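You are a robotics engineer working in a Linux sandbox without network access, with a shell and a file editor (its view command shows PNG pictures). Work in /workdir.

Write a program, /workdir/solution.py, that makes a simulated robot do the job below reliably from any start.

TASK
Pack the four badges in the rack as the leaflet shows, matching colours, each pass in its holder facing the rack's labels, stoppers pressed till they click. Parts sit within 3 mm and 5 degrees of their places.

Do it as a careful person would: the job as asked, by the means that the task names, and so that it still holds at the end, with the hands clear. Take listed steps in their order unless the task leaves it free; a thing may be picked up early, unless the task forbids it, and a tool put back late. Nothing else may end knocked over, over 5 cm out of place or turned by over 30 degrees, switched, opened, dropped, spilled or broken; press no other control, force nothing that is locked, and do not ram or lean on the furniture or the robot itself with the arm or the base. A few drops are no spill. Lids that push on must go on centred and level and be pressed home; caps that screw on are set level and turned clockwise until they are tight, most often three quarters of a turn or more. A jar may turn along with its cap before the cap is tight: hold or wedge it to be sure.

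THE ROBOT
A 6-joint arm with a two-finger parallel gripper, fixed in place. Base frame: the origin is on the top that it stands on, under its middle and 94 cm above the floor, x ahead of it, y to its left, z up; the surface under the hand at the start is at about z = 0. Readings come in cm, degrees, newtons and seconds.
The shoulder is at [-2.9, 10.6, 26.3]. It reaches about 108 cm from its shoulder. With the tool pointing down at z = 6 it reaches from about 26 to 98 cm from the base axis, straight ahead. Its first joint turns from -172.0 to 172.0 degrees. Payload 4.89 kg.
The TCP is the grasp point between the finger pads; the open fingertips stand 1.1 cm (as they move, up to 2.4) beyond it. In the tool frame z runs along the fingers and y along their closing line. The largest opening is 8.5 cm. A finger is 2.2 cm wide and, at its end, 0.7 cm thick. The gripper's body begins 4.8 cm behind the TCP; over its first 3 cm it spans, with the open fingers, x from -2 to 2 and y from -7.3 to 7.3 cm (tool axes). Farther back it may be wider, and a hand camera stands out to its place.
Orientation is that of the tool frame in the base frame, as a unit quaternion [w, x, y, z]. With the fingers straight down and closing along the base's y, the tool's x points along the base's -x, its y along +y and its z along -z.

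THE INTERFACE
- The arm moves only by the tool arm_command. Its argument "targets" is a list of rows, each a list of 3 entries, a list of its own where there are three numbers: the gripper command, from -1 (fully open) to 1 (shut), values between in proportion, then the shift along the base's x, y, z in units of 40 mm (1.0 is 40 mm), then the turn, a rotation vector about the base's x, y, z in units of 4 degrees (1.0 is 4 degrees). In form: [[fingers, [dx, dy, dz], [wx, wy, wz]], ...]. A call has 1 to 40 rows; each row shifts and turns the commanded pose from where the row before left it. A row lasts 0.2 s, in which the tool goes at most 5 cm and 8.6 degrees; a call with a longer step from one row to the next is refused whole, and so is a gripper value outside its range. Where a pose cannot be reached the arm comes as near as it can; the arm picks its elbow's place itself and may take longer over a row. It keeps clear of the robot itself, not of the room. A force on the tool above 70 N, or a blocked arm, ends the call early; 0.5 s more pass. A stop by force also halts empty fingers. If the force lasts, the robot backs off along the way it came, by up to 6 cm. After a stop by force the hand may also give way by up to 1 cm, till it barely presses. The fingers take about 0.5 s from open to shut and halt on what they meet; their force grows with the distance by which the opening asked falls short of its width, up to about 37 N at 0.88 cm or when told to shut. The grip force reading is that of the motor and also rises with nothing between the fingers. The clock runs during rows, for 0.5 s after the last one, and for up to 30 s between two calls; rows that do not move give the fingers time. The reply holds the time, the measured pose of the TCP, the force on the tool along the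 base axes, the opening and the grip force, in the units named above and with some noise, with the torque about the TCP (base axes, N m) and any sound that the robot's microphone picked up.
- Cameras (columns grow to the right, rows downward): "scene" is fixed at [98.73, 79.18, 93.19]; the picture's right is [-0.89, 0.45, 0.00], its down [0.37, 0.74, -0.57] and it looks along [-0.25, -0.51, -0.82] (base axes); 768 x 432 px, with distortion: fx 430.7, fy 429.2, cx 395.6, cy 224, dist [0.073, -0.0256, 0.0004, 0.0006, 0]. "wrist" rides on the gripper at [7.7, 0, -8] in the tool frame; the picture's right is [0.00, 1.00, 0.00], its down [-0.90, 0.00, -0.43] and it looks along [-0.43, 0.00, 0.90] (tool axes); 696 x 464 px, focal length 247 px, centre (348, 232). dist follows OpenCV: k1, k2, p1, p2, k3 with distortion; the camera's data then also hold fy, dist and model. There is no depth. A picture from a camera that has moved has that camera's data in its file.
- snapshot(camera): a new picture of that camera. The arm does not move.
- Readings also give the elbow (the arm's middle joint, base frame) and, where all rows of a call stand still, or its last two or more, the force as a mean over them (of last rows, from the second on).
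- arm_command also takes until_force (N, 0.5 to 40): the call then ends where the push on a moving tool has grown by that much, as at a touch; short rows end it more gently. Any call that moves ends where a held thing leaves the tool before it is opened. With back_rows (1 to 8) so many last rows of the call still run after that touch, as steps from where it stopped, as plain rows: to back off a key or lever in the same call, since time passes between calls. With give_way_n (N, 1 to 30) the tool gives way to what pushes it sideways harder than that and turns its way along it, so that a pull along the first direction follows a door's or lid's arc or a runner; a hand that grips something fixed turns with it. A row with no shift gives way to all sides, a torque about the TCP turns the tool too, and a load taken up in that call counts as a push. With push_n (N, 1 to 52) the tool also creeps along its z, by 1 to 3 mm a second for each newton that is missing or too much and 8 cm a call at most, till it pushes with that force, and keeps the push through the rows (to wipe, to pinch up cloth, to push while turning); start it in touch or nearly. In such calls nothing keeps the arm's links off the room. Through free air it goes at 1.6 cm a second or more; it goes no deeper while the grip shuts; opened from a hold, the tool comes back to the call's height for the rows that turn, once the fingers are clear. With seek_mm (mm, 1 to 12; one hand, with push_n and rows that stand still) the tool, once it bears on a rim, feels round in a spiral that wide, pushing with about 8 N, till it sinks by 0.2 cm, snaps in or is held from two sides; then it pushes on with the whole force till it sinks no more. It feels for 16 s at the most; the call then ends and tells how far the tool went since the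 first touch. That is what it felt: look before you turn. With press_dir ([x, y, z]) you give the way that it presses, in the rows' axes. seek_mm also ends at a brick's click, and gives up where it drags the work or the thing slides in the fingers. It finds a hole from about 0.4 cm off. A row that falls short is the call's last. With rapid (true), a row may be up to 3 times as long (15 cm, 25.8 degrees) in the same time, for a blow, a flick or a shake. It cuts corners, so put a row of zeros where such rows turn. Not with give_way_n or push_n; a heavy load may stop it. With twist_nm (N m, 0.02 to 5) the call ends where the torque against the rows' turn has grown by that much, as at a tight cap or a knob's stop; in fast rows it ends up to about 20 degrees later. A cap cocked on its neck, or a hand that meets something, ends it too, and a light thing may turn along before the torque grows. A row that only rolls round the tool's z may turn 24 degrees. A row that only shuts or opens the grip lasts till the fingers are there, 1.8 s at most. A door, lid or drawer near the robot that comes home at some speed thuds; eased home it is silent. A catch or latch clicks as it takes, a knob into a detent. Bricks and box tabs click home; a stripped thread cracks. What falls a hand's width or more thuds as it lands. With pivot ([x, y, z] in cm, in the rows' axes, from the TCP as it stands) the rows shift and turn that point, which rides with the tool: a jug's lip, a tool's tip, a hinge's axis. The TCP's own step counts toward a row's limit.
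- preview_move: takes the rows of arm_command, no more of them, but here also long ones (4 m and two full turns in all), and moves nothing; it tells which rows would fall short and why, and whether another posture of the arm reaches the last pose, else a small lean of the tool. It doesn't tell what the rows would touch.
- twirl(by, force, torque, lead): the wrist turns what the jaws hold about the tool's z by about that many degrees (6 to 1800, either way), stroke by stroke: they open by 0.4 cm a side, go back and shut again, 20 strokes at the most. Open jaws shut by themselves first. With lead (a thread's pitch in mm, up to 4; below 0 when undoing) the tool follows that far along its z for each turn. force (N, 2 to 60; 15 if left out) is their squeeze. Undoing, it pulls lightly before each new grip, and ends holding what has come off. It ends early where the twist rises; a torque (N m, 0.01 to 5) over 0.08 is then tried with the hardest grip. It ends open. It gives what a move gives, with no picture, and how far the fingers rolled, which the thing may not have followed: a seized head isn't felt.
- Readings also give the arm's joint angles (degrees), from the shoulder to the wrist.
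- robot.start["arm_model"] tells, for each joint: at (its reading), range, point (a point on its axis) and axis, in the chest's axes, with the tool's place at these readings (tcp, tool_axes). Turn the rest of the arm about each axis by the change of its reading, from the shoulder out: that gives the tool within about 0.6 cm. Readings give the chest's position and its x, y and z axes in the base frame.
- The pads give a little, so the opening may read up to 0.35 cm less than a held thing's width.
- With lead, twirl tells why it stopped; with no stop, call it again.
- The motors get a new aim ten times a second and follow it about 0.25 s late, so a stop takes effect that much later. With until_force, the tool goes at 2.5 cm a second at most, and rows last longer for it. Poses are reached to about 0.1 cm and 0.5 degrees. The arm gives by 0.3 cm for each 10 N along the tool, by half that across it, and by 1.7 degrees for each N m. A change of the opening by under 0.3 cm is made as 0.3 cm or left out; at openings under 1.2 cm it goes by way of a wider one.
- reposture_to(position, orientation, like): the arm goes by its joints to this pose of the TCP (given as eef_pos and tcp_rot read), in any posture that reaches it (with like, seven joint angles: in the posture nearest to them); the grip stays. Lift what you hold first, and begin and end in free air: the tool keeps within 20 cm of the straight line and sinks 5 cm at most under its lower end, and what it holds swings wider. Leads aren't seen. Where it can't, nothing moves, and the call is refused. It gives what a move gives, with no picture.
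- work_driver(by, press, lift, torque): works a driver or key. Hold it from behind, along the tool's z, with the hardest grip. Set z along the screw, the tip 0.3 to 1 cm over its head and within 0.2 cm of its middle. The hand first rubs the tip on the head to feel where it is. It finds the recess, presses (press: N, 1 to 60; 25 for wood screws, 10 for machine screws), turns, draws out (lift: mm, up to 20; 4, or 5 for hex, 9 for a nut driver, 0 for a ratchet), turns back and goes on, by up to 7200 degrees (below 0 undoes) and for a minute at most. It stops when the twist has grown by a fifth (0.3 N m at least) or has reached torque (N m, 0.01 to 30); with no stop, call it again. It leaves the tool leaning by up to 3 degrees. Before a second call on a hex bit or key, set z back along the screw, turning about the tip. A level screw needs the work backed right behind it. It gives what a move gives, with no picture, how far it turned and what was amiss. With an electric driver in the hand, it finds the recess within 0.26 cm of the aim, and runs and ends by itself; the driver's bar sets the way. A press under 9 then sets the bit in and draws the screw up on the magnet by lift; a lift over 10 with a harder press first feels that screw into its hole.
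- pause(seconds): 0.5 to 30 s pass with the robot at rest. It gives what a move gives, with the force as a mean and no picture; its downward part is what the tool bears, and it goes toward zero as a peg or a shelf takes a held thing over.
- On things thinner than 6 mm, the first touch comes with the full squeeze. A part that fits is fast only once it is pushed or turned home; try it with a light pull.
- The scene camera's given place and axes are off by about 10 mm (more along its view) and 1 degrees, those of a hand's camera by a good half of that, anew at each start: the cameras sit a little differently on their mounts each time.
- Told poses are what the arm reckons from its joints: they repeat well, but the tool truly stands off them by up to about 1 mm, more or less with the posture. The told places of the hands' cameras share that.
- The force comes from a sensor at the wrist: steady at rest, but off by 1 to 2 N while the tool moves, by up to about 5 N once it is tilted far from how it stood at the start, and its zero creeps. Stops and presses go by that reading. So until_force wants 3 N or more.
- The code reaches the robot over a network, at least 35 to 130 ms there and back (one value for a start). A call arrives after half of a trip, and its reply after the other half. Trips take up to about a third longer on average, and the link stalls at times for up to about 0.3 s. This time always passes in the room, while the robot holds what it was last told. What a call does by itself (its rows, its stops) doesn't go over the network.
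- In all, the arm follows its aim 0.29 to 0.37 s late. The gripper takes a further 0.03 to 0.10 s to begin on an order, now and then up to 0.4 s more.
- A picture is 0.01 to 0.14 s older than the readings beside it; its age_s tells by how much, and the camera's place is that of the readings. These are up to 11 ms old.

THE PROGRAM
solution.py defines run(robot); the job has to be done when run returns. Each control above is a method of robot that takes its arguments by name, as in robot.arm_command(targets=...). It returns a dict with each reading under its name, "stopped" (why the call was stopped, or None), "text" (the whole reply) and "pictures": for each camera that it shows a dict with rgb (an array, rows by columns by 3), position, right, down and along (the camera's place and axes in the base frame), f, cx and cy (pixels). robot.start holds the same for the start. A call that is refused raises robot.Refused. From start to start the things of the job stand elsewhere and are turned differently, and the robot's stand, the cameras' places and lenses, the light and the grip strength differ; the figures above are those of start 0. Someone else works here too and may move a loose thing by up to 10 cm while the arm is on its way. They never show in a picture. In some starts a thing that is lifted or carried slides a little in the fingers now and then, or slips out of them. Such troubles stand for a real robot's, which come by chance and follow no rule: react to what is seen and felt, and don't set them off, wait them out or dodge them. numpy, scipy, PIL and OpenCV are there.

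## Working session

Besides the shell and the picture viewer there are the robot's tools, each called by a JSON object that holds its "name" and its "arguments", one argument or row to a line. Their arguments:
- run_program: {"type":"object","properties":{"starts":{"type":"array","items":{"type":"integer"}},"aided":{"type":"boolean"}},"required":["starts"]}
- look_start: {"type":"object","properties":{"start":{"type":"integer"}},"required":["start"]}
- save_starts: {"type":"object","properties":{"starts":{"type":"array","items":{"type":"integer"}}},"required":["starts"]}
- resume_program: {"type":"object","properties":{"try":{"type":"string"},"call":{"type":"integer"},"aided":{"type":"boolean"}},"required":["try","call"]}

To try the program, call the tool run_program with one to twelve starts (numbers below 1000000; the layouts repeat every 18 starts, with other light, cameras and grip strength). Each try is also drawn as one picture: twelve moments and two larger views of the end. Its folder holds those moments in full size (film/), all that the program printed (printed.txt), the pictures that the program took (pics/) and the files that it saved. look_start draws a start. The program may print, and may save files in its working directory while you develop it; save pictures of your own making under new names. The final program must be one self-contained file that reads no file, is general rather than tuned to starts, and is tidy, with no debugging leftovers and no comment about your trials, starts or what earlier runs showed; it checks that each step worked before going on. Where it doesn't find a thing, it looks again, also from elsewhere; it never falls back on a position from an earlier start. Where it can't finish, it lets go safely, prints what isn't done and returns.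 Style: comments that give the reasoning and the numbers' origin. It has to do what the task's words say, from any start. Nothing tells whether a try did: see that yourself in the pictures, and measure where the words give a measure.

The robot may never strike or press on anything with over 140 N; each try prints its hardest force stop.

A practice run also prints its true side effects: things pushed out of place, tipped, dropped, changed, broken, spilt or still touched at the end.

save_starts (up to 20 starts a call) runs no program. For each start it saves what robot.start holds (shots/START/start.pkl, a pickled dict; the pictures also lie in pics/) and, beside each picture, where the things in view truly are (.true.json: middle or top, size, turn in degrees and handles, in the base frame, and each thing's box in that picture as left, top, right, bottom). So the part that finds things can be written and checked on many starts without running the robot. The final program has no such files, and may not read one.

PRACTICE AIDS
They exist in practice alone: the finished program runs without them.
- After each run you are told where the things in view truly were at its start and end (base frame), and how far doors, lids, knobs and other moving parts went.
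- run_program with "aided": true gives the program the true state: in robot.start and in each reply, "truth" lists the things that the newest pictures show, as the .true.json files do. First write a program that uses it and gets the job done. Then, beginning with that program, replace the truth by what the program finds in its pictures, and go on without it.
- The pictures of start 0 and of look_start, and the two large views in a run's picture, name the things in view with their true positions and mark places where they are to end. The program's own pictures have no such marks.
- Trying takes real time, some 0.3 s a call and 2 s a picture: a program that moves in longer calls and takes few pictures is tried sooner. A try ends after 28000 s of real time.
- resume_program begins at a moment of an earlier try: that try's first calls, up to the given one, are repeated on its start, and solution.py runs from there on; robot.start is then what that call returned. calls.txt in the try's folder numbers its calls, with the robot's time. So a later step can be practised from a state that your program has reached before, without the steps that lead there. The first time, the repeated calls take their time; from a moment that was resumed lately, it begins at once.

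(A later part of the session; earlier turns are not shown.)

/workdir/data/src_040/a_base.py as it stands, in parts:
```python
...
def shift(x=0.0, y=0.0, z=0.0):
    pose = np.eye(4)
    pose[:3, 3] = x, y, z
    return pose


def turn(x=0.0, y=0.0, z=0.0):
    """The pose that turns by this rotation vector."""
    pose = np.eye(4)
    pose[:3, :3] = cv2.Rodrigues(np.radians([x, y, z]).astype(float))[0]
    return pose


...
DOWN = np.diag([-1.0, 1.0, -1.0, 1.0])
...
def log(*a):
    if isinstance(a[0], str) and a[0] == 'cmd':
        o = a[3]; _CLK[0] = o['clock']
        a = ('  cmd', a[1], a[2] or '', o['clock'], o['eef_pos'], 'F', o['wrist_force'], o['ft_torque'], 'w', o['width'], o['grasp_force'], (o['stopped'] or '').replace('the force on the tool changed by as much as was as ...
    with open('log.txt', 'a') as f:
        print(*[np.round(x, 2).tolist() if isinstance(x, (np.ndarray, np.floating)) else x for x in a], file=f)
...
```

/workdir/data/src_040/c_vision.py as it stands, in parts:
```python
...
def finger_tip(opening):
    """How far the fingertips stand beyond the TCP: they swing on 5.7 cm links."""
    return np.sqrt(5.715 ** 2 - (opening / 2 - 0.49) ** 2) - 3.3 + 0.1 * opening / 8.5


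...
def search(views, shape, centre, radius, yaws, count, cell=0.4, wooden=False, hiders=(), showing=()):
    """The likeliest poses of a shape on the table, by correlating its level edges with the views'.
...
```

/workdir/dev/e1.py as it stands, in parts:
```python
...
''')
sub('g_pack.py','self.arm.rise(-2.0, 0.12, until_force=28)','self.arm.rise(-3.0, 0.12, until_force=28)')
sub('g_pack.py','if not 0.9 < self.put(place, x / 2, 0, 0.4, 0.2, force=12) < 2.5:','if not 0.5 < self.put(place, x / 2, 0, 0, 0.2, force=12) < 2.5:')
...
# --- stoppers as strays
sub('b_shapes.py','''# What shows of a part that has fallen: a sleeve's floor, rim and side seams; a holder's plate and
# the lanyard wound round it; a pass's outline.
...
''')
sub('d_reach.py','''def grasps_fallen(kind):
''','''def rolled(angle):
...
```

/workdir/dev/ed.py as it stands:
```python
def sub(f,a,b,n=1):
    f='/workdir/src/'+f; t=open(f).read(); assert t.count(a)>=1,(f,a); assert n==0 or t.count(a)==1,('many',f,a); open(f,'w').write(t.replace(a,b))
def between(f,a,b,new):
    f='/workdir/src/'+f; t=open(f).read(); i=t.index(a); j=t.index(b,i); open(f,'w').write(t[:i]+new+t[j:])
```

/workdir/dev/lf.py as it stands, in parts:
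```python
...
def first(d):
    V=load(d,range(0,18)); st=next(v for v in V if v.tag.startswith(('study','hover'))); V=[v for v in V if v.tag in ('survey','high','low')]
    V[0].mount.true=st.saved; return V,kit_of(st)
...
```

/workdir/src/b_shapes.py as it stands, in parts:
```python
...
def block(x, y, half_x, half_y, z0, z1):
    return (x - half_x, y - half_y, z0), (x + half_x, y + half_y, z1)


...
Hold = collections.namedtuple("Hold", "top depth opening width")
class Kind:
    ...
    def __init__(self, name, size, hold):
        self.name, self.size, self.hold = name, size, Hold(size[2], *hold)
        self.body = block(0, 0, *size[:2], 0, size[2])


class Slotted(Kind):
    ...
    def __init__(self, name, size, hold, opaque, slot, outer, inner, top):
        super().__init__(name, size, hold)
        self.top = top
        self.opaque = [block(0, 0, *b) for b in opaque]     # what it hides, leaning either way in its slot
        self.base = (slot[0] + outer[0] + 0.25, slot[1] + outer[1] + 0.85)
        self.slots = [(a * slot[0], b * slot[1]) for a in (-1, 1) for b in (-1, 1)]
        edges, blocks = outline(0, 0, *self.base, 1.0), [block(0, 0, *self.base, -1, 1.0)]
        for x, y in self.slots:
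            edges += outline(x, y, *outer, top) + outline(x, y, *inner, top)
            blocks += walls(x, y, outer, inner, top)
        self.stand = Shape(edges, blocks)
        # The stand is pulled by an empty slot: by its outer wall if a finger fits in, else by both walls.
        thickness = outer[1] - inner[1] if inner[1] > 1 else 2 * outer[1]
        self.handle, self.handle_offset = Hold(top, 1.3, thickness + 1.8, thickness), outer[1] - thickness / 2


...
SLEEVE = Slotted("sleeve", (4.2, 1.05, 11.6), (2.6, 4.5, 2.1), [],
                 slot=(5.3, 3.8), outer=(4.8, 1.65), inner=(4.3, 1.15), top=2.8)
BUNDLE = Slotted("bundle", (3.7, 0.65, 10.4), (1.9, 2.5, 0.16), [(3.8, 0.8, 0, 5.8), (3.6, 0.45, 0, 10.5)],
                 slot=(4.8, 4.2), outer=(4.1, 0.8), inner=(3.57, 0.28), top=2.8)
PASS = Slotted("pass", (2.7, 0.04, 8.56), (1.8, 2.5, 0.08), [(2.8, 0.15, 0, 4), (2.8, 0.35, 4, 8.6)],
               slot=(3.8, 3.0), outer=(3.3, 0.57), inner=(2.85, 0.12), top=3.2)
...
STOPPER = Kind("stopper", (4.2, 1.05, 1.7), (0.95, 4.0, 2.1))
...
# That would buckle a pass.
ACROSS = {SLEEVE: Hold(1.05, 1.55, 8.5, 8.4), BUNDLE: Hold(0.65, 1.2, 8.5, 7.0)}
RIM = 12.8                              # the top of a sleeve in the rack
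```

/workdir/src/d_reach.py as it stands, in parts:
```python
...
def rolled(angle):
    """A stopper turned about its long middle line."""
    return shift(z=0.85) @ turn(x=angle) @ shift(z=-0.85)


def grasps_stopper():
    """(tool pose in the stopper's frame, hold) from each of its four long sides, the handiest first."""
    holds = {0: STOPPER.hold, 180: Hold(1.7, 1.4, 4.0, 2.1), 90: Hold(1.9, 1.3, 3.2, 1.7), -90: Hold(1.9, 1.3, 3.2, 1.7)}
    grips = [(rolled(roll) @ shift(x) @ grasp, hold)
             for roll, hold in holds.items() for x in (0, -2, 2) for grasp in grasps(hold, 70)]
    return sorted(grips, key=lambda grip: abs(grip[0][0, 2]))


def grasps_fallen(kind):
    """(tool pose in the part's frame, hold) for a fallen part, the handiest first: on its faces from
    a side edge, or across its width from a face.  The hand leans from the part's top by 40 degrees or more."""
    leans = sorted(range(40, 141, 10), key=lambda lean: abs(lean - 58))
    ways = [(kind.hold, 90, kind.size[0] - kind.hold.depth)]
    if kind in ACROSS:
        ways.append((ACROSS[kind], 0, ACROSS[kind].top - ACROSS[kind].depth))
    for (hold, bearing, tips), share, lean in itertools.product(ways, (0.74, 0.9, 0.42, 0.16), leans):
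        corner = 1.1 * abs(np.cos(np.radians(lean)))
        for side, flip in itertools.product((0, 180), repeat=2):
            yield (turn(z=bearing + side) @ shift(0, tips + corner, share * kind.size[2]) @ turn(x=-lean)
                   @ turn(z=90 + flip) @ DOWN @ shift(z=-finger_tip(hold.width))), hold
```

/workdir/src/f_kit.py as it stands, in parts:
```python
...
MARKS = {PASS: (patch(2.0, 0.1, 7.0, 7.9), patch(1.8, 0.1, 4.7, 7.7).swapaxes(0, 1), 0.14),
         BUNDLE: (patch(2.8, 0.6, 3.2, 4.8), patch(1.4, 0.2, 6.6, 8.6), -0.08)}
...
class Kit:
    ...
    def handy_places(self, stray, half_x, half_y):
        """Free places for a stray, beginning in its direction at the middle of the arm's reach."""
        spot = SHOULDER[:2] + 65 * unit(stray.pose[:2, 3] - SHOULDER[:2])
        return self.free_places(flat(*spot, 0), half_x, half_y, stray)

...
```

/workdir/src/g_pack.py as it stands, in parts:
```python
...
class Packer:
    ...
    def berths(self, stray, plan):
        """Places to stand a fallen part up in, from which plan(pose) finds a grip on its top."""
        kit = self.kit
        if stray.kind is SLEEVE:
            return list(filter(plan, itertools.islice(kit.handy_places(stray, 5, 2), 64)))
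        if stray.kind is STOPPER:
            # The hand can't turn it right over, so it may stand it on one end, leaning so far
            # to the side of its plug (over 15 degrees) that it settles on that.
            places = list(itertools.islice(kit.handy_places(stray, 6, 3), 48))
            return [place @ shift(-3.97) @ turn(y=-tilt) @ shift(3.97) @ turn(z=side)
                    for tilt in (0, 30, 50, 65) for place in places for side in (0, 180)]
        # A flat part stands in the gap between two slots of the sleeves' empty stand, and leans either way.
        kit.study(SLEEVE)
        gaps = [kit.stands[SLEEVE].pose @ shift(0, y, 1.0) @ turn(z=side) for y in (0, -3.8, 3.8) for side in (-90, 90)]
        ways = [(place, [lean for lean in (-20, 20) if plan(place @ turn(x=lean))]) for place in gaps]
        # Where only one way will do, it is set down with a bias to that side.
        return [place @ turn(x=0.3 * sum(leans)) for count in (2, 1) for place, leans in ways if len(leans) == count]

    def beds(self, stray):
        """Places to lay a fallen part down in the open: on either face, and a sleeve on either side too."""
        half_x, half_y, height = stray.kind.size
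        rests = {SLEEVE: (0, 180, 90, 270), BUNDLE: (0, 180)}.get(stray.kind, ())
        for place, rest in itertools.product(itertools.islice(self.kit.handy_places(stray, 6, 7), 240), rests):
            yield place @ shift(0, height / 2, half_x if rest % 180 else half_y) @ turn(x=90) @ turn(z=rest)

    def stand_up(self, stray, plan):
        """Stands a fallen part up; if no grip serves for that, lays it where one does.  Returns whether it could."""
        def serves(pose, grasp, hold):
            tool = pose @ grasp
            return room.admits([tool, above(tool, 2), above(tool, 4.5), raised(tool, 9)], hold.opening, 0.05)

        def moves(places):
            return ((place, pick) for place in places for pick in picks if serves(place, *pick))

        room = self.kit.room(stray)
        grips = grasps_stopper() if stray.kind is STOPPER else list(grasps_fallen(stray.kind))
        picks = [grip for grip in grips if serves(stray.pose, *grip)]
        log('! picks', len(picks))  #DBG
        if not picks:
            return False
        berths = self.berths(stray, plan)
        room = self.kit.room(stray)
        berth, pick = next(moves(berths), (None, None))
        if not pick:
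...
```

{"name": "run_program", "arguments": {
  "starts": [108,112,118],
  "aided": true
}}

```text
start 108: the program crashed; ended at 195 s after 62 calls; force stops 0; side effects: none; picture: runs/041_start108/film.png
truly, at the start (base frame, cm): clear badge sleeve middle [78.4, -9.5, 6.8], turned 91.0 degrees; orange lanyard bundle middle [62.5, 59.4, 6.2], turned 97.0 degrees; visitor pass middle [71.5, 48.5, 5.3], turned 87.0 degrees; clear badge sleeve middle [78.1, 1.1, 6.8], turned 91.0 degrees; black lanyard bundle middle [70.9, 60.4, 6.2], turned 97.0 degrees; staff pass middle [65.5, 48.8, 5.3], turned 87.0 degrees; clear badge sleeve middle [70.8, -9.7, 6.8], turned 91.0 degrees; blue lanyard bundle middle [61.4, 69.0, 6.2], turned 97.0 degrees; contractor pass middle [71.1, 40.9, 5.3], turned 87.0 degrees; clear badge sleeve middle [70.5, 0.9, 6.8], turned 91.0 degrees; green lanyard bundle middle [69.8, 69.9, 6.2], turned 97.0 degrees; press pass middle [65.3, 41.2, 5.3], turned 87.0 degrees; sleeve stopper middle [58.9, 48.8, 0.9], turned -118.0 degrees; sleeve stopper middle [52.9, 3.4, 0.9], turned 103.0 degrees; sleeve stopper middle [60.2, 23.7, 0.9], turned -83.0 degrees; sleeve stopper middle [70.1, 18.6, 0.9], turned 31.0 degrees
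truly, at the end (base frame, cm): clear badge sleeve middle [78.4, -9.5, 6.8], turned 91.0 degrees; orange lanyard bundle middle [62.5, 59.4, 6.2], turned 97.0 degrees; visitor pass middle [71.5, 48.5, 5.3], turned 87.0 degrees; clear badge sleeve middle [78.1, 1.1, 6.8], turned 91.0 degrees; black lanyard bundle middle [70.9, 60.4, 6.2], turned 97.0 degrees; staff pass middle [65.5, 48.8, 5.3], turned 87.0 degrees; clear badge sleeve middle [70.8, -9.7, 6.8], turned 91.0 degrees; blue lanyard bundle middle [61.4, 69.0, 6.2], turned 97.0 degrees; contractor pass middle [71.1, 40.9, 5.3], turned 87.0 degrees; clear badge sleeve middle [70.5, 0.9, 6.8], turned 91.0 degrees; green lanyard bundle middle [69.8, 69.9, 6.2], turned 97.0 degrees; press pass middle [65.3, 41.2, 5.3], turned 87.0 degrees; sleeve stopper middle [58.9, 48.8, 0.9], turned -118.0 degrees; sleeve stopper middle [60.2, 23.7, 0.9], turned -83.0 degrees; sleeve stopper middle [75.6, 29.6, 1.0], turned 90.0 degrees; badge packing rack middle [80.1, 30.0, 2.0], turned 90.0 degrees
Traceback (most recent call last):
  File "solution.py", line 2220, in run
    try: P.advance()
         ~~~~~~~~~^^
  File "solution.py", line 2148, in advance
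    self.pack_stopper()
    ~~~~~~~~~~~~~~~~~^^
  File "solution.py", line 2032, in pack_stopper
    self.take_stopper(n, grasp, STOPPER.hold, 0.12)
    ~~~~~~~~~~~~~~~~~^^^^^^^^^^^^^^^^^^^^^^^^^^^^^^
  File "solution.py", line 2058, in take_stopper
    with self.at_stopper(n, grasp, hold) as pose:
         ~~~~~~~~~~~~~~~^^^^^^^^^^^^^^^^
  File "solution.py", line 2045, in at_stopper
    fit = locate([view], STOPPER_HEAD, pose, 1.5, 10, lambda _: kit.hiders(), wooden=False)
  File "solution.py", line 580, in locate
    showing = [view.in_sight(apply(pose, shape.points), [(pose, shape.blocks), *hiders(pose)]) for view in views]
                                                                                ~~~~~~^^^^^^
  File "solution.py", line 2045, in <lambda>
    fit = locate([view], STOPPER_HEAD, pose, 1.5, 10, lambda _: kit.hiders(), wooden=False)
                                                                ~~~~~~~~~~^^
  File "solution.py", line 1230, in hiders
    return self.things(*without, sight=True)
           ~~~~~~~~~~~^^^^^^^^^^^^^^^^^^^^^^
  File "solution.py", line 1223, in things
    things[stray] = stray.pose, stray.kind.opaque if sight else [stray.kind.body]
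                                ^^^^^^^^^^^^^^^^^
AttributeError: 'Kind' object has no attribute 'opaque'

start 112: the program crashed; ended at 396 s after 126 calls; force stops 0; side effects: none; picture: runs/041_start112/film.png
truly, at the start (base frame, cm): clear badge sleeve middle [92.2, -14.4, 6.8], turned 157.0 degrees; orange lanyard bundle middle [15.7, -40.4, 6.2], turned 166.0 degrees; visitor pass middle [27.7, -32.0, 5.3], turned -180.0 degrees; clear badge sleeve middle [82.4, -10.2, 6.8], turned 157.0 degrees; black lanyard bundle middle [17.8, -32.2, 6.2], turned 166.0 degrees; staff pass middle [27.7, -38.0, 5.3], turned -180.0 degrees; clear badge sleeve middle [89.2, -21.4, 6.8], turned 157.0 degrees; blue lanyard bundle middle [6.4, -38.0, 6.2], turned 166.0 degrees; contractor pass middle [35.3, -32.0, 5.3], turned -180.0 degrees; clear badge sleeve middle [79.4, -17.2, 6.8], turned 157.0 degrees; green lanyard bundle middle [8.5, -29.8, 6.2], turned 166.0 degrees; press pass middle [35.3, -37.8, 5.3], turned -180.0 degrees; sleeve stopper middle [59.7, -36.2, 0.9], turned -20.0 degrees; sleeve stopper middle [85.1, -37.8, 0.9], turned 131.0 degrees; sleeve stopper middle [72.6, -34.6, 0.9], turned 36.0 degrees; sleeve stopper middle [48.8, -32.9, 0.9], turned -12.0 degrees
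truly, at the end (base frame, cm): clear badge sleeve middle [92.2, -14.4, 6.8], turned 157.0 degrees; orange lanyard bundle middle [15.7, -40.4, 6.2], turned 166.0 degrees; visitor pass middle [27.7, -32.0, 5.3], turned -180.0 degrees; clear badge sleeve middle [82.4, -10.2, 6.8], turned 157.0 degrees; black lanyard bundle middle [17.8, -32.2, 6.2], turned 166.0 degrees; staff pass middle [27.7, -38.0, 5.3], turned -180.0 degrees; clear badge sleeve middle [89.2, -21.4, 6.8], turned 157.0 degrees; blue lanyard bundle middle [6.4, -38.0, 6.2], turned 166.0 degrees; contractor pass middle [35.3, -32.0, 5.3], turned -180.0 degrees; clear badge sleeve middle [79.4, -17.2, 6.8], turned 157.0 degrees; green lanyard bundle middle [8.5, -29.8, 6.2], turned 166.0 degrees; press pass middle [35.3, -37.8, 5.3], turned -180.0 degrees; sleeve stopper middle [60.0, -35.3, 0.9], turned -20.0 degrees; sleeve stopper middle [78.7, -31.4, 1.0], turned 141.0 degrees; sleeve stopper middle [72.6, -34.6, 0.9], turned 36.0 degrees; sleeve stopper middle [49.9, -32.3, 0.9], turned -11.0 degrees
Traceback (most recent call last):
  File "solution.py", line 2220, in run
    try: P.advance()
         ~~~~~~~~~^^
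  File "solution.py", line 2148, in advance
    self.pack_stopper()
    ~~~~~~~~~~~~~~~~~^^
  File "solution.py", line 2032, in pack_stopper
    self.take_stopper(n, grasp, STOPPER.hold, 0.12)
    ~~~~~~~~~~~~~~~~~^^^^^^^^^^^^^^^^^^^^^^^^^^^^^^
  File "solution.py", line 2058, in take_stopper
    with self.at_stopper(n, grasp, hold) as pose:
         ~~~~~~~~~~~~~~~^^^^^^^^^^^^^^^^
  File "solution.py", line 2045, in at_stopper
    fit = locate([view], STOPPER_HEAD, pose, 1.5, 10, lambda _: kit.hiders(), wooden=False)
  File "solution.py", line 580, in locate
    showing = [view.in_sight(apply(pose, shape.points), [(pose, shape.blocks), *hiders(pose)]) for view in views]
                                                                                ~~~~~~^^^^^^
  File "solution.py", line 2045, in <lambda>
    fit = locate([view], STOPPER_HEAD, pose, 1.5, 10, lambda _: kit.hiders(), wooden=False)
                                                                ~~~~~~~~~~^^
  File "solution.py", line 1230, in hiders
    return self.things(*without, sight=True)
           ~~~~~~~~~~~^^^^^^^^^^^^^^^^^^^^^^
  File "solution.py", line 1223, in things
    things[stray] = stray.pose, stray.kind.opaque if sight else [stray.kind.body]
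                                ^^^^^^^^^^^^^^^^^
AttributeError: 'Kind' object has no attribute 'opaque'

start 118: the program crashed; ended at 84 s after 30 calls; force stops 0; side effects: none; picture: runs/041_start118/film.png
truly, at the start (base frame, cm): clear badge sleeve middle [69.7, -20.5, 6.8], turned 85.0 degrees; orange lanyard bundle middle [69.2, 54.2, 6.2], turned 55.0 degrees; clear badge sleeve middle [70.7, -10.0, 6.8], turned 85.0 degrees; black lanyard bundle middle [76.1, 49.4, 6.2], turned 55.0 degrees; staff pass middle [53.9, 34.1, 5.3], turned 126.0 degrees; clear badge sleeve middle [62.1, -19.8, 6.8], turned 85.0 degrees; blue lanyard bundle middle [74.7, 62.1, 6.2], turned 55.0 degrees; contractor pass middle [63.2, 31.4, 5.3], turned 126.0 degrees; clear badge sleeve middle [63.1, -9.3, 6.8], turned 85.0 degrees; green lanyard bundle middle [81.6, 57.2, 6.2], turned 55.0 degrees; press pass middle [58.6, 28.1, 5.3], turned 126.0 degrees; sleeve stopper middle [58.3, 17.2, 0.9], turned 161.0 degrees; sleeve stopper middle [71.0, 15.2, 0.9], turned -171.0 degrees; sleeve stopper middle [54.2, -1.2, 0.9], turned -114.0 degrees; sleeve stopper middle [64.8, 1.7, 0.9], turned 129.0 degrees
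truly, at the end (base frame, cm): clear badge sleeve middle [69.7, -20.5, 6.8], turned 85.0 degrees; orange lanyard bundle middle [69.2, 54.2, 6.2], turned 55.0 degrees; clear badge sleeve middle [70.7, -10.0, 6.8], turned 85.0 degrees; black lanyard bundle middle [76.1, 49.4, 6.2], turned 55.0 degrees; clear badge sleeve middle [62.1, -19.8, 6.8], turned 85.0 degrees; blue lanyard bundle middle [74.7, 62.1, 6.2], turned 55.0 degrees; contractor pass middle [63.2, 31.4, 5.3], turned 126.0 degrees; clear badge sleeve middle [63.1, -9.3, 6.8], turned 85.0 degrees; green lanyard bundle middle [81.6, 57.2, 6.2], turned 55.0 degrees; press pass middle [58.6, 28.1, 5.3], turned 126.0 degrees; sleeve stopper middle [58.3, 17.2, 0.9], turned 161.0 degrees; sleeve stopper middle [71.0, 15.2, 0.9], turned -171.0 degrees; sleeve stopper middle [54.2, -1.2, 0.9], turned -114.0 degrees; sleeve stopper middle [64.8, 1.7, 0.9], turned 129.0 degrees; badge packing rack middle [80.1, 20.0, 2.0], turned 90.0 degrees; pass stand middle [58.7, 32.8, 1.6], turned 126.0 degrees
Traceback (most recent call last):
  File "solution.py", line 2220, in run
    try: P.advance()
         ~~~~~~~~~^^
  File "solution.py", line 2148, in advance
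    self.pack_stopper()
    ~~~~~~~~~~~~~~~~~^^
  File "solution.py", line 2032, in pack_stopper
    self.take_stopper(n, grasp, STOPPER.hold, 0.12)
    ~~~~~~~~~~~~~~~~~^^^^^^^^^^^^^^^^^^^^^^^^^^^^^^
  File "solution.py", line 2058, in take_stopper
    with self.at_stopper(n, grasp, hold) as pose:
         ~~~~~~~~~~~~~~~^^^^^^^^^^^^^^^^
  File "solution.py", line 2050, in at_stopper
    tcheck('to take', 'stopper', fit.pose, 1.7)  #DBG
    ~~~~~~^^^^^^^^^^^^^^^^^^^^^^^^^^^^^^^^^^^^^
  File "solution.py", line 139, in tcheck
    c = apply(pose, (0, 0, height / 2)); T = tparts(kind)
                                             ~~~~~~^^^^^^
  File "solution.py", line 137, in tparts
    return [(t, shift(*t['centre'])) for t in _TRUTH[0] or [] if [k for k in ('stopper', 'sleeve', 'bundle', 'pass') if k in t['name']][0] == kind]
                                                                 ~~~~~~~~~~~~~~~~~~~~~~~~~~~~~~~~~~~~~~~~~~~~~~~~~~~~~~~~~~~~~~~~~~~~~~^^^
IndexError: list index out of range
```

```bash
cd /workdir/dev && cat > e2.py <<'E'
from ed import *
sub('b_shapes.py','''        self.body = block(0, 0, *size[:2], 0, size[2])
''','''        self.body = block(0, 0, *size[:2], 0, size[2])
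        self.opaque = [self.body]       # the blocks that hide what lies behind it
''')
sub('b_shapes.py','''[block(0, 0, *b) for b in opaque]     # what it hides, leaning either way in its slot''','''[block(0, 0, *b) for b in opaque]     # these allow for its leaning either way in its slot''')
sub('a_base.py',"[k for k in ('stopper', 'sleeve', 'bundle', 'pass') if k in t['name']][0]","[k for k in ('stand', 'stopper', 'sleeve', 'bundle', 'pass', '') if k in t['name']][0]")
E
python e2.py; cd ..; python build.py dbg dev/x7a.py; for s in 108 112; do echo "# $s"; grep -E '^(! |==|TRUE (tracked|set|gripped)|TROUBLE)' runs/041_start$s/log.txt | cut -c1-200; done
```

```text
# 108
== take stopper [70.15, 18.63, 30.66] pocket 3 lean 0.0
TRUE gripped sleeve stopper off [-0.06, 0.03, 0.05] yaw -179.6 tilt 0 [0.0, 1.7]
! let fall at 9 14 [79.76, 33.14, 26.26]
! lost [79.76, 33.14, 26.26] []
! tracked 6 0.45 [75.85, 29.66, 1.17] z [-0.73, -0.0, 0.69] y [0.69, -0.0, 0.73]
TRUE tracked sleeve stopper off [0.06, -0.3, 0.06] yaw 0.0 tilt 62 [-0.3, 2.4]
! tracked 10 0.5 [75.68, 29.65, 1.02] z [0.89, -0.0, 0.46] y [0.46, 0.0, -0.89]
TRUE tracked sleeve stopper off [0.05, -0.02, -0.08] yaw 0.0 tilt 62 [-0.3, 2.4]
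! setback a part slipped out of the fingers
! picks 0
== take stopper [60.3, 23.72, 96.45] pocket 3 lean 0.0
# 112
== take stopper [48.89, -32.81, 168.01] pocket 0 lean 0.0
TRUE gripped sleeve stopper off [-0.07, -0.04, 0.05] yaw -0.1 tilt 0 [0.0, 1.7]
! let fall at 3 7 [55.08, -28.59, 16.62]
! lost [55.08, -28.59, 16.62] []
! tracked 6 0.71 [49.87, -32.22, 1.35] z [-0.01, -0.12, -0.99] y [-0.19, -0.97, 0.12]
TRUE tracked sleeve stopper off [0.04, 0.02, 0.45] yaw 179.9 tilt 0 [0.0, 1.7]
! tracked 10 0.71 [49.89, -32.23, 0.84] z [-0.0, 0.02, 1.0] y [0.19, 0.98, -0.02]
TRUE tracked sleeve stopper off [0.02, -0.07, 0.06] yaw 179.9 tilt 0 [0.0, 1.7]
! setback a part slipped out of the fingers
== take stopper [59.78, -36.12, 159.83] pocket 0 lean 0.0
TRUE gripped sleeve stopper off [-0.0, -0.01, 0.05] yaw 0.2 tilt 0 [0.0, 1.7]
! let fall at 3 7 [61.31, -29.67, 17.65]
! lost [61.31, -29.67, 17.65] []
! tracked 6 0.62 [60.04, -35.21, 1.41] z [-0.03, -0.07, -1.0] y [0.33, 0.94, -0.08]
TRUE tracked sleeve stopper off [0.01, -0.06, 0.52] yaw -0.5 tilt 0 [0.0, 1.7]
! tracked 10 0.68 [60.01, -35.21, 0.84] z [0.0, 0.02, 1.0] y [-0.33, -0.94, 0.02]
TRUE tracked sleeve stopper off [-0.02, 0.09, 0.06] yaw -0.4 tilt 0 [0.0, 1.7]
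! setback a part slipped out of the fingers
== take stopper [85.14, -37.62, 130.98] pocket 0 lean 0.0
TRUE gripped sleeve stopper off [-0.09, 0.05, 0.05] yaw -179.8 tilt 0 [0.0, 1.7]
! let fall at 5 10 [75.23, -30.19, 21.71]
! lost [75.23, -30.19, 21.71] []
! tracked 6 0.67 [78.77, -31.35, 1.09] z [-0.56, -0.7, 0.44] y [-0.29, -0.34, -0.9]
TRUE tracked sleeve stopper off [0.02, 0.11, 0.03] yaw 179.7 tilt 62 [-0.3, 2.4]
! tracked 10 0.63 [78.73, -31.35, 1.07] z [-0.55, -0.7, 0.45] y [-0.29, -0.35, -0.89]
TRUE tracked sleeve stopper off [-0.01, 0.09, 0.02] yaw 179.7 tilt 62 [-0.3, 2.4]
! setback a part slipped out of the fingers
! picks 0
== take stopper [72.69, -34.47, 36.38] pocket 0 lean 0.0
```

```bash
cd /workdir/dev && cat > e3.py <<'E'
from ed import *
between('d_reach.py','def grasps_stopper():','def grasps_fallen(kind):','''def grasps_by_ends():
    """(tool pose in a stopper's frame, hold) across its length, from all round; the deepest first.

    Held so, it rolls over as the hand leans, and the fingers need no room beside it.
    """
    hold = ACROSS[STOPPER]
    return [(rolled(angle) @ shift(z=0.85 - depth) @ turn(z=flip) @ DOWN @ shift(z=-finger_tip(hold.width)), hold)
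            for depth in (0.5, 0.1, -0.3) for angle in range(0, 360, 10) for flip in (-90, 90)]


''')
sub('b_shapes.py','''ACROSS = {SLEEVE: Hold(1.05, 1.55, 8.5, 8.4), BUNDLE: Hold(0.65, 1.2, 8.5, 7.0)}''','''ACROSS = {SLEEVE: Hold(1.05, 1.55, 8.5, 8.4), BUNDLE: Hold(0.65, 1.2, 8.5, 7.0), STOPPER: Hold(1.7, 1.4, 8.5, 8.4)}''')
between('g_pack.py','''        if stray.kind is STOPPER:
            # The hand can't''','''        # A flat part stands in the gap''','')
sub('g_pack.py','''        if stray.kind is SLEEVE:
            return list(filter(plan, itertools.islice(kit.handy_places(stray, 5, 2), 64)))
''','''        if stray.kind not in MARKS:
            return list(filter(plan, itertools.islice(kit.handy_places(stray, 5, 2), 64)))
''')
between('g_pack.py','''    def beds(self, stray):''','''    def stand_up(''','''    def beds(self, stray):
        """Places to lay a fallen part down in the open, on another face or side."""
        half_x, half_y, height = stray.kind.size
        rests = {SLEEVE: (0, 180, 90, 270), BUNDLE: (0, 180), STOPPER: (0, 180), PASS: ()}[stray.kind]
        for place, rest in itertools.product(itertools.islice(self.kit.handy_places(stray, 6, 7), 240), rests):
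            yield place @ shift(0, height / 2, half_x if rest % 180 else half_y) @ turn(x=90) @ turn(z=rest)

''')
sub('g_pack.py','grasps_stopper() if','grasps_by_ends() if')
E
python e3.py; cd ..; python build.py dbg dev/x7a.py
```

```text
(no output)
```

{"name": "run_program", "arguments": {
  "starts": [108,112,118],
  "aided": true
}}

```text
start 108: the program ran to its end; ended at 498 s after 159 calls; force stops 0; side effects: pack lid is still touched; picture: runs/042_start108/film.png
truly, at the start (base frame, cm): clear badge sleeve middle [78.4, -9.5, 6.8], turned 91.0 degrees; orange lanyard bundle middle [62.5, 59.4, 6.2], turned 97.0 degrees; visitor pass middle [71.5, 48.5, 5.3], turned 87.0 degrees; clear badge sleeve middle [78.1, 1.1, 6.8], turned 91.0 degrees; black lanyard bundle middle [70.9, 60.4, 6.2], turned 97.0 degrees; staff pass middle [65.5, 48.8, 5.3], turned 87.0 degrees; clear badge sleeve middle [70.8, -9.7, 6.8], turned 91.0 degrees; blue lanyard bundle middle [61.4, 69.0, 6.2], turned 97.0 degrees; contractor pass middle [71.1, 40.9, 5.3], turned 87.0 degrees; clear badge sleeve middle [70.5, 0.9, 6.8], turned 91.0 degrees; green lanyard bundle middle [69.8, 69.9, 6.2], turned 97.0 degrees; press pass middle [65.3, 41.2, 5.3], turned 87.0 degrees; sleeve stopper middle [58.9, 48.8, 0.9], turned -118.0 degrees; sleeve stopper middle [52.9, 3.4, 0.9], turned 103.0 degrees; sleeve stopper middle [60.2, 23.7, 0.9], turned -83.0 degrees; sleeve stopper middle [70.1, 18.6, 0.9], turned 31.0 degrees
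truly, at the end (base frame, cm): clear badge sleeve middle [78.4, -9.5, 6.8], turned 91.0 degrees; orange lanyard bundle middle [62.5, 59.4, 6.2], turned 97.0 degrees; visitor pass middle [71.5, 48.5, 5.3], turned 87.0 degrees; clear badge sleeve middle [78.1, 1.1, 6.8], turned 91.0 degrees; black lanyard bundle middle [70.9, 60.4, 6.2], turned 97.0 degrees; staff pass middle [65.5, 48.8, 5.3], turned 87.0 degrees; clear badge sleeve middle [70.8, -9.7, 6.8], turned 91.0 degrees; blue lanyard bundle middle [61.4, 69.0, 6.2], turned 97.0 degrees; contractor pass middle [71.1, 40.9, 5.3], turned 87.0 degrees; clear badge sleeve middle [70.5, 0.9, 6.8], turned 91.0 degrees; green lanyard bundle middle [69.8, 69.9, 6.2], turned 97.0 degrees; press pass middle [65.3, 41.2, 5.3], turned 87.0 degrees; sleeve stopper middle [58.9, 48.8, 0.9], turned -118.0 degrees; sleeve stopper middle [56.8, 3.9, 0.9], turned 102.0 degrees; sleeve stopper middle [69.8, 29.2, 0.9], turned -80.0 degrees; sleeve stopper middle [69.8, 20.1, 7.0], turned 35.0 degrees

start 112: the program ran to its end; ended at 1003 s after 323 calls; force stops 0; side effects: pack lid is still touched; picture: runs/042_start112/film.png
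truly, at the start (base frame, cm): clear badge sleeve middle [92.2, -14.4, 6.8], turned 157.0 degrees; orange lanyard bundle middle [15.7, -40.4, 6.2], turned 166.0 degrees; visitor pass middle [27.7, -32.0, 5.3], turned -180.0 degrees; clear badge sleeve middle [82.4, -10.2, 6.8], turned 157.0 degrees; black lanyard bundle middle [17.8, -32.2, 6.2], turned 166.0 degrees; staff pass middle [27.7, -38.0, 5.3], turned -180.0 degrees; clear badge sleeve middle [89.2, -21.4, 6.8], turned 157.0 degrees; blue lanyard bundle middle [6.4, -38.0, 6.2], turned 166.0 degrees; contractor pass middle [35.3, -32.0, 5.3], turned -180.0 degrees; clear badge sleeve middle [79.4, -17.2, 6.8], turned 157.0 degrees; green lanyard bundle middle [8.5, -29.8, 6.2], turned 166.0 degrees; press pass middle [35.3, -37.8, 5.3], turned -180.0 degrees; sleeve stopper middle [59.7, -36.2, 0.9], turned -20.0 degrees; sleeve stopper middle [85.1, -37.8, 0.9], turned 131.0 degrees; sleeve stopper middle [72.6, -34.6, 0.9], turned 36.0 degrees; sleeve stopper middle [48.8, -32.9, 0.9], turned -12.0 degrees
truly, at the end (base frame, cm): clear badge sleeve middle [92.2, -14.4, 6.8], turned 157.0 degrees; orange lanyard bundle middle [15.7, -40.4, 6.2], turned 166.0 degrees; visitor pass middle [27.7, -32.0, 5.3], turned -180.0 degrees; clear badge sleeve middle [82.4, -10.2, 6.8], turned 157.0 degrees; black lanyard bundle middle [17.8, -32.2, 6.2], turned 166.0 degrees; staff pass middle [27.7, -38.0, 5.3], turned -180.0 degrees; clear badge sleeve middle [89.2, -21.4, 6.8], turned 157.0 degrees; blue lanyard bundle middle [6.4, -38.0, 6.2], turned 166.0 degrees; contractor pass middle [35.3, -32.0, 5.3], turned -180.0 degrees; clear badge sleeve middle [79.4, -17.2, 6.8], turned 157.0 degrees; green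 lanyard bundle middle [8.5, -29.8, 6.2], turned 166.0 degrees; press pass middle [35.3, -37.8, 5.3], turned -180.0 degrees; sleeve stopper middle [61.8, -33.3, 6.9], turned 40.0 degrees; sleeve stopper middle [83.2, -28.1, 0.9], turned 171.0 degrees; sleeve stopper middle [70.1, -32.6, 1.1], turned 34.0 degrees; sleeve stopper middle [49.4, -31.2, 1.1], turned -16.0 degrees
test over

start 118: the program ran to its end; ended at 2522 s after 756 calls; force stops 0; side effects: none; picture: runs/042_start118/film.png
truly, at the start (base frame, cm): clear badge sleeve middle [69.7, -20.5, 6.8], turned 85.0 degrees; orange lanyard bundle middle [69.2, 54.2, 6.2], turned 55.0 degrees; clear badge sleeve middle [70.7, -10.0, 6.8], turned 85.0 degrees; black lanyard bundle middle [76.1, 49.4, 6.2], turned 55.0 degrees; staff pass middle [53.9, 34.1, 5.3], turned 126.0 degrees; clear badge sleeve middle [62.1, -19.8, 6.8], turned 85.0 degrees; blue lanyard bundle middle [74.7, 62.1, 6.2], turned 55.0 degrees; contractor pass middle [63.2, 31.4, 5.3], turned 126.0 degrees; clear badge sleeve middle [63.1, -9.3, 6.8], turned 85.0 degrees; green lanyard bundle middle [81.6, 57.2, 6.2], turned 55.0 degrees; press pass middle [58.6, 28.1, 5.3], turned 126.0 degrees; sleeve stopper middle [58.3, 17.2, 0.9], turned 161.0 degrees; sleeve stopper middle [71.0, 15.2, 0.9], turned -171.0 degrees; sleeve stopper middle [54.2, -1.2, 0.9], turned -114.0 degrees; sleeve stopper middle [64.8, 1.7, 0.9], turned 129.0 degrees
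truly, at the end (base frame, cm): clear badge sleeve middle [69.7, -20.5, 6.8], turned 85.0 degrees; orange lanyard bundle middle [69.2, 54.2, 6.2], turned 55.0 degrees; clear badge sleeve middle [70.7, -10.0, 6.8], turned 85.0 degrees; black lanyard bundle middle [76.1, 49.4, 6.2], turned 55.0 degrees; clear badge sleeve middle [62.1, -19.8, 6.8], turned 85.0 degrees; blue lanyard bundle middle [74.7, 62.1, 6.2], turned 55.0 degrees; contractor pass middle [63.2, 31.4, 5.3], turned 126.0 degrees; clear badge sleeve middle [63.1, -9.3, 6.8], turned 85.0 degrees; green lanyard bundle middle [81.6, 57.2, 6.2], turned 55.0 degrees; sleeve stopper middle [67.8, 22.3, 0.9], turned 130.0 degrees; sleeve stopper middle [72.5, 25.4, 0.9], turned 137.0 degrees; sleeve stopper middle [56.2, -4.6, 0.9], turned -66.0 degrees; sleeve stopper middle [72.5, 19.3, 1.1], turned 116.0 degrees; badge packing rack middle [80.1, 20.0, 2.0], turned 90.0 degrees; pass stand middle [58.7, 32.8, 1.6], turned 126.0 degrees; sleeve stand middle [66.4, -14.9, 1.4], turned 85.0 degrees
a stopper has fallen where it can't be found or gripped
```

```bash
cd /workdir; cat > dev/ls.py <<'E'
import sys,re,glob
for dd in sorted(glob.glob(f'/workdir/runs/{sys.argv[1]}*')):
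  print('\n#',dd.split('/')[-1],end='')
  for l in open(dd+'/log.txt'):
    l=l.strip().replace(', ',','); l=re.sub(r'(?<![0-9])0\.','.',l)
    if l.startswith('=='): print('\n'+l[3:60],end='')
    elif l.startswith('! let fall'): print(' FALL',end='')
    elif l.startswith('! tracked'): w=l.split(); print(' T%s:%s z%s'%(w[2],w[3],w[6].split(',')[-1][:-1]),end='')
    elif l.startswith('TRUE tracked'): m=re.search(r'off (\S+) yaw \S+ tilt (\S+)',l); print('(%.1f t%s)'%(sum(x*x for x in eval(m[1]))**.5,m[2]),end='')
    elif l.startswith(('TRUE gripped','TRUE set')): m=re.search(r'off (\S+) yaw \S+ tilt (\S+)',l); print(' %s%s t%s'%(l[5],m[1],m[2]),end='')
    elif l.startswith('! landed'): w=l.split(); print(' L%s%s'%('+' if float(w[2])>0 else '-',w[3]),end='')
    elif l.startswith(('! lost','! truth','! setback a part sl')): pass
    elif l.startswith(('!','TROUBLE')): print(' {'+l[2:70]+'}',end='')
E
python dev/ls.py 042
```

```text
# 042_start108
take stopper [70.14,18.62,30.68] pocket 3 lean .0 g[-.09,-.04,.05] t0 FALL T6:.63 z-1.0(0.6 t0) T10:.67 z1.0(0.1 t0)
take stopper [60.29,23.72,96.45] pocket 3 lean .0 g[-.04,.04,.05] t0 FALL T6:.65 z1.0(0.1 t0) T10:.67 z1.0(0.1 t0)
take stopper [53.06,3.49,102.79] pocket 3 lean .0 g[-.03,-.05,.05] t0 FALL T6:.69 z1.0(0.1 t0) T10:.7 z1.0(0.1 t0)
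take stopper [70.47,18.68,-147.09] pocket 3 lean .0 g[.03,-.04,.05] t0 FALL T6:.42 z.99(0.2 t90) T10:.57 z.0(0.0 t90) {picks 33}
stand up stopper [68.14,18.02,.0] 1.0 grasp [.0,1.25,1.57 g[-.02,.04,.01] t90 {setback no clear way for the arm}
# 042_start112
take stopper [48.88,-32.82,167.96] pocket 0 lean .0 g[.02,-.02,.05] t0 FALL T6:.7 z-1.0(0.5 t0) T10:.72 z1.0(0.1 t0)
take stopper [59.71,-36.11,159.66] pocket 0 lean .0 g[-.03,-.02,.05] t0 FALL T6:.49 z1.0(0.2 t62) T10:.58 z.46(0.1 t62) {picks 39}
stand up stopper [61.05,-35.86,.0] 1.0 grasp [.0,.72,2.1] g[.03,-.07,.06] t64 {set down 0 .07} s[.01,-.13,-.02] t2 T6:.91 z.97(0.1 t0) T10:1.0 z1.0(0.1 t0)
take stopper [72.68,-34.48,36.28] pocket 0 lean .0 g[.02,.05,.05] t0 FALL T6:.68 z-.99(0.5 t0) T10:.68 z1.0(0.1 t0)
take stopper [85.12,-37.66,130.94] pocket 0 lean .0 g[.02,.05,.05] t0 FALL T6:.68 z1.0(0.1 t0) T10:.72 z1.0(0.1 t0)
take stopper [48.88,-32.88,164.12] pocket 0 lean .0 g[-.05,-.06,.05] t0 FALL T6:.61 z-.01(0.1 t90) T10:.66 z-.02(0.0 t90) {picks 31} {onward 48 42}
take stopper [61.21,-35.95,-135.06] pocket 0 lean .0 g[.04,-.01,.05] t0 FALL T6:.68 z1.0(0.1 t0) T10:.69 z1.0(0.1 t0)
take stopper [72.59,-34.41,-143.0] pocket 0 lean .0 g[.01,.01,.05] t0 FALL T6:.69 z-.03(0.1 t90) T10:.69 z-.03(0.1 t90) {picks 37} {onward 58 42}
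take stopper [61.85,-33.38,41.05] pocket 0 lean .0 g[-.08,.01,.05] t0 FALL T6:.66 z1.0(0.1 t0) T10:.7 z1.0(0.1 t0)
take stopper [61.87,-33.34,39.9] pocket 0 lean .0 g[-.0,.02,.05] t0 {OUBLE test over}
# 042_start118
take stopper [70.99,15.13,9.27] pocket 3 lean .0 {setback a stopper is not where it was}
take stopper [58.23,17.1,160.87] pocket 3 lean .0 g[-.04,-.02,.05] t0 FALL T6:.62 z-.99(0.5 t0) T10:.57 z-1.0(0.5 t0) {picks 2} {onward 32 42}
take stopper [64.83,1.7,129.57] pocket 3 lean .0 g[.02,-.06,.05] t0 FALL T6:.45 z.68(0.2 t56) T10:.6 z.52(0.1 t56) {picks 16}
stand up stopper [68.12,3.92,.0] 1.0 grasp [.0,-.36,1.83] g[.04,.02,-.07] t55 {set down 0 .2} s[-.03,-.01,-.15] t4 T6:.9 z1.0(0.2 t0) T10:.91 z1.0(0.1 t0)
take stopper [54.26,-1.21,66.2] pocket 3 lean .0 g[-.05,-.08,.05] t0 FALL T6:.75 z-1.0(0.1 t180) T10:.7 z-1.0(0.2 t180) {picks 6} {onward 48 42}
take stopper [62.03,10.93,8.41] pocket 3 lean .0 g[-.02,-.02,.05] t0 FALL T6:.67 z-1.0(0.4 t0) T10:.65 z1.0(0.1 t0)
take stopper [68.11,3.94,.43] pocket 3 lean .0 g[.01,.09,.05] t0 FALL T6:.71 z-1.0(0.2 t180) T10:.63 z-1.0(0.1 t180) {picks 14} {onward 54 42}
take stopper [67.75,14.87,-152.52] pocket 3 lean .0 g[.04,.0,.05] t0 FALL T6:.67 z-1.0(0.4 t0) T10:.65 z1.0(0.1 t0)
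take stopper [67.72,14.84,31.97] pocket 3 lean .0 g[.09,.0,.05] t0 FALL T6:.76 z-1.0(0.2 t180) T10:.67 z-1.0(0.2 t180) {picks 0} T6:.94 z-1.0(0.4 t0) T10:.9 z-.99(0.4 t0) {picks 6} {onward 64 42} T6:1.11 z-1.0(0.1 t180) T10:1.05 z-1.0(0.2 t180) {picks 6} {onward 64 42} T6:1.14 z-1.0(0.1 t180) T10:1.03 z-1.0(0.1 t180) {picks 15} {onward 60 42}
stand up stopper [60.68,11.28,1.05] .0 grasp [.0,1.11,-.0 g[-.12,-.12,.01] t180 {set down 0 .16} s[-.05,-.12,.01] t89 T6:.81 z-.01(0.1 t90) T10:.91 z-.0(0.0 t90) {picks 41} {onward 60 42}
stand up stopper [68.1,7.07,1.05] .0 grasp [.0,-.61,1.07] g[.04,-.04,-.02] t90 {set down 0 .03} s[.03,-.02,-.0] t90 T6:.81 z.71(0.1 t90) T10:.75 z.74(0.1 t90) {picks 37}
stand up stopper [68.1,7.92,.0] 1.0 grasp [.0,.0,1.5] lea g[.06,-.04,-.16] t90 {set down 0 .46} s[.01,-.04,-.21] t48 T6:.87 z.15(0.2 t90) T10:.73 z-.04(0.1 t90) {picks 40}
stand up stopper [68.1,7.92,.0] 1.0 grasp [.0,1.25,1.57]  g[-.04,.01,.07] t90 {set down 0 .46} s[.04,-.01,-.01] t2 T6:.55 z-.02(0.2 t90) T10:.74 z.65(0.1 t90) {picks 46}
stand up stopper [68.1,7.92,.0] 1.0 grasp [.0,.11,1.49] l g[-.0,.04,-.21] t90 {set down 0 .53} s[.05,.06,-.29] t40 T6:.66 z.94(0.6 t90) T10:.78 z-.02(0.1 t90) {picks 39} {onward 60 42}
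stand up stopper [68.1,7.07,1.05] .0 grasp [.0,.56,.53] l g[.05,-.01,.06] t90 {set down 0 .12} s[-.05,-.07,.09] t89 T6:.86 z-.04(0.1 t90) T10:.8 z-.02(0.1 t90) {picks 35}
stand up stopper [68.1,7.92,.0] 1.0 grasp [.0,1.25,1.57]  g[-.07,.02,-.04] t90 {set down 0 .54} s[.03,.05,-.09] t1 T6:.81 z1.0(0.1 t0) T10:.87 z1.0(0.1 t0)
take stopper [68.15,8.24,-179.22] pocket 3 lean .0 g[-.07,.0,.05] t0 FALL T6:.57 z-.0(0.2 t90) T10:.59 z-.0(0.2 t90) {picks 8} {onward 62 42}
stand up stopper [68.1,7.07,1.05] .0 grasp [.0,.65,.85] l {setback no clear way for the arm} T6:1.14 z-1.0(0.2 t180) T10:1.04 z-1.0(0.2 t180) {picks 0} T6:.82 z-.01(0.2 t90) T10:.88 z-.0(0.2 t90) {picks 8} {onward 62 42}
stand up stopper [68.1,7.07,1.05] .0 grasp [.0,.65,.85] l {setback no clear way for the arm} T6:.94 z-1.0(0.4 t0) T10:.85 z-.99(0.4 t0) {picks 0} T6:1.16 z-1.0(0.1 t180) T10:1.07 z-1.0(0.1 t180) {picks 5} {onward 62 42} T6:1.11 z-1.0(0.1 t180) T10:.97 z-1.0(0.1 t180) {picks 0} T6:.86 z-.0(0.2 t90) T10:.87 z-.0(0.2 t90) {picks 8} {onward 62 42}
stand up stopper [63.48,12.5,1.05] .0 grasp [.0,.65,.85]  {setback no clear way for the arm} {OUBLE a stopper has fallen where it can't be found or gripped}
```

```bash
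cd /workdir; cat dev/sim.py | head -70; grep -B6 'set down 0 0.46' runs/042_start118/log.txt | grep -v lag | cut -c1-200 | tail -6;  grep -B6 'set down 0 0.54' runs/042_start118/log.txt | grep -v lag | cut -c1-200
```

```text
# dry run of the planning alone, with a kinematic mock robot and the true layout
from lib import *
import faulthandler; faulthandler.dump_traceback_later(500,exit=True)
import os; os.makedirs('/tmp/dry',exist_ok=True); C=pickle.load(open('/workdir/dev/cal2.pkl','rb')); os.chdir('/tmp/dry')
LF={int(d.split('start')[1])%18:p for d,p in pickle.load(open('/workdir/data/leaflets.pkl','rb')).items() if 'start47' not in d}
G=globals(); LINES=[]
def log(*a):
    if isinstance(a[0],str) and a[0].startswith(('==','TROUBLE','! setback')): LINES.append(' '.join(str(np.round(x,0).tolist() if isinstance(x,(np.ndarray,np.floating)) else x) for x in a))
class Mock:
    def __init__(s,n):
        s.start=start(n); s.r=dict(s.start); s.T=shift(*s.r['eef_pos'])@DOWN; s.rows=0; s.width=None; s.h=s.l=99; s.tilt=0; s.B=Room([(LF[n]@LEAFLET_LEAN,[block(0, -0.25, 21.8, 0.25, 0, 29.9)])]); s.B.turns,s.B.middles,s.B.halves=s.B.turns[-1:],s.B.middles[-1:],s.B.halves[-1:]
    def arm_command(s,targets,**kw):
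        if kw.get('until_force')==12 and len(targets)>8 and targets[0][1][2]<-0.03 and s.width: targets=targets[:-5]
        for g,d,w in targets:
            assert np.linalg.norm(d)*4<5 and np.linalg.norm(w)*4<8.6,(d,w)
            p=s.T[:3,3]+np.array(d)*4; s.T=turn(*np.array(w)*4)@s.T; s.T[:3,3]=p; s.rows+=1
            if s.width and lib._P[0].arm.held: s.tilt=max(s.tilt,np.degrees(np.arccos(min(1,(s.T@inv(lib._P[0].grasp))[2,2]))))
            q=inverse(s.T); assert q is not None,s.T
            a=np.radians(q[0]+90); s.h=min(s.h,s.B.distance((SHOULDER+15.8*np.array([np.cos(a),np.sin(a),0]))[None])[0]-6); s.l=min(s.l,min((s.B.distance(np.linspace(a,b,18))-r).min() for a,b,r in forward(q)[1]))
        x,y,z,w=Rotation.from_matrix(s.T[:3,:3]).as_quat()
        s.r=dict(s.r,eef_pos=s.T[:3,3].tolist(),tcp_rot=[w,x,y,z],width=max((1-g)*4.25,s.width or 0),stopped=None,heard='snap'); s.r['joint angles']=np.insert(q,2,0)
        return s.r
class FakeFit:
    def __init__(s,v,shape,pose,*a,**k): s.pose=pose; s.support=1
Fit=FakeFit; search=lambda v,sh,c,r,yaws,*a,**k:[(1,flat(c[0],c[1],np.mean(yaws)))]
import lib; tparts=lib.tparts; lib.confirm=lambda v,sh,pose,*a,**k:(None if sh is RACK and os.environ.get('ALL') else pose); lib.relocate=lambda v,sh,pose,*a,**k:(len(v)<2 and LINES.append(f'== RACKVIEWS {len(v)}')) or FakeFit(v,sh,pose); lib.locate=lambda v,sh,pose,*a,**k:FakeFit(v,sh,pose); lib.in_hand=lambda a:None; lib.slid_sleeve=lambda v,p:None; lib.Fit=Fit; lib.search=search; lib.log=log; lib.tcheck=lambda *a:None
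Arm.look=lambda s:None; Mock.Refused=KeyError
_take=Packer.take
def take(s,pose,grasp,hold,*a,**k): s.arm.robot.width=hold.width; _take(s,pose,grasp,hold,*a,**k)
Packer.take=take
_pr=Packer.press
Packer.press=lambda s,o,h,f:(_pr(s,o,h,f),h+0.3+f/30)[1]
_lg=Packer.let_go
def let_go(s,h): s.arm.robot.width=0; _lg(s,h)
Packer.let_go=let_go
Kit.spot_stoppers=lambda s,v,near,r:s.stoppers.append(shift(*(0.4*unit(SHOULDER[:2]-near[:2,3])*(r==10)))@near)
for n in map(int,sys.argv[1:]) if sys.argv[1:] else range(18):
    def explore(k):
        k.arm.straight(raised(k.arm.pose,45-k.arm.pose[2,3]),step=4); k.sweep(52,58,[a for a in range(90,-91,-30) if a+30>=azimuth_of(C[n][1])+15]); a=k.roll_views(C[n][1][:3,3],32); h=k.arm.pose[2,3]
        _,k.rack,_=C[n]; k.leaflet=LF[n]; k.labels=list(COLOURS); k.stoppers=[flat(*xyy(p)) for p in tparts(truth(n),'stopper')]
        for K in STEPS[:3]: k.stands[K]=Stand(K,tstand(n,K.name))
        for K,cs in ((PASS,'black orange green blue'),(BUNDLE,'blue green orange black')): k.stands[K].parts={sl:(c,0) for sl,c in zip(K.slots,cs.split())}
        k.explored=True; ends=sorted((apply(k.rack,(x,0,0)) for x in (-7,7)),key=np.linalg.norm); b=k.roll_views(ends[0],17)
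        if len(a)+len(b)<8 or h>32.5 or k.arm.pose[2,3]>17.5: LINES.append(f'== rolls {len(a)} {h:.0f} {len(b)} {k.arm.pose[2,3]:.0f}')
    def study(k,K):
        st=k.stands[K]; v=sum((k.look_at(apply(st.pose,(0,0,5)),yaw_of(st.pose)+y,30,28,9*st.pose[:3,0]) for y in (-90,90)),[])
        st.studied=True
        if len(v)<2: LINES.append(f'== study {K.name} {len(v)}')
    Kit.explore=explore; lib.tparts=lambda *a:(tparts(*a) if len(a)>1 else [(dict(centre=(0,0,0)),np.eye(4))]); Kit.study=study; LINES.clear(); r=Mock(n); t0=time.time(); run(r)
    print(n,r.rows,f'h{r.h:.1f} l{r.l:.1f} T{r.tilt:.0f}',f'{time.time()-t0:.0f}s',*[l[3:].replace('take ','').replace('pocket ','p').replace('.0','').replace(', ',',').replace('lean ','L').replace('bundle','B').replace('sleeve','S') for l in LINES if not ('take' in l) or os.environ.get('V')],sep='|',flush=True)
! set down 0 0.46
--
  cmd 27  1500.2 [68.13, 9.21, 6.65] F [-2.4, 3.2, -0.9] [-0.33, -0.23, 0.26] w 8.4 27.3  
  cmd 3  1501.4 [68.07, 9.19, 4.62] F [-1.8, 2.6, -0.3] [-0.19, -0.18, 0.18] w 8.4 28.0  
  cmd 13 {'until_force': 4} 1504.2 [68.06, 9.19, 2.06] F [-2.3, 2.5, -0.3] [-0.23, -0.21, 0.23] w 8.4 28.1 stopped in row 11: touch 
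! set down 0 0.46
  cmd 27  1830.9 [68.11, 9.23, 6.64] F [-2.0, 2.4, -0.4] [-0.19, -0.2, 0.22] w 8.4 28.1  
  cmd 3  1832.2 [68.08, 9.16, 4.58] F [-1.7, 2.9, -0.3] [-0.22, -0.17, 0.18] w 8.4 28.1  
  cmd 13 {'until_force': 4} 1835.0 [68.17, 9.21, 2.13] F [-2.3, 2.7, 0.9] [-0.11, -0.22, 0.23] w 8.4 27.3 stopped in row 11: touch 
! set down 0 0.54
```

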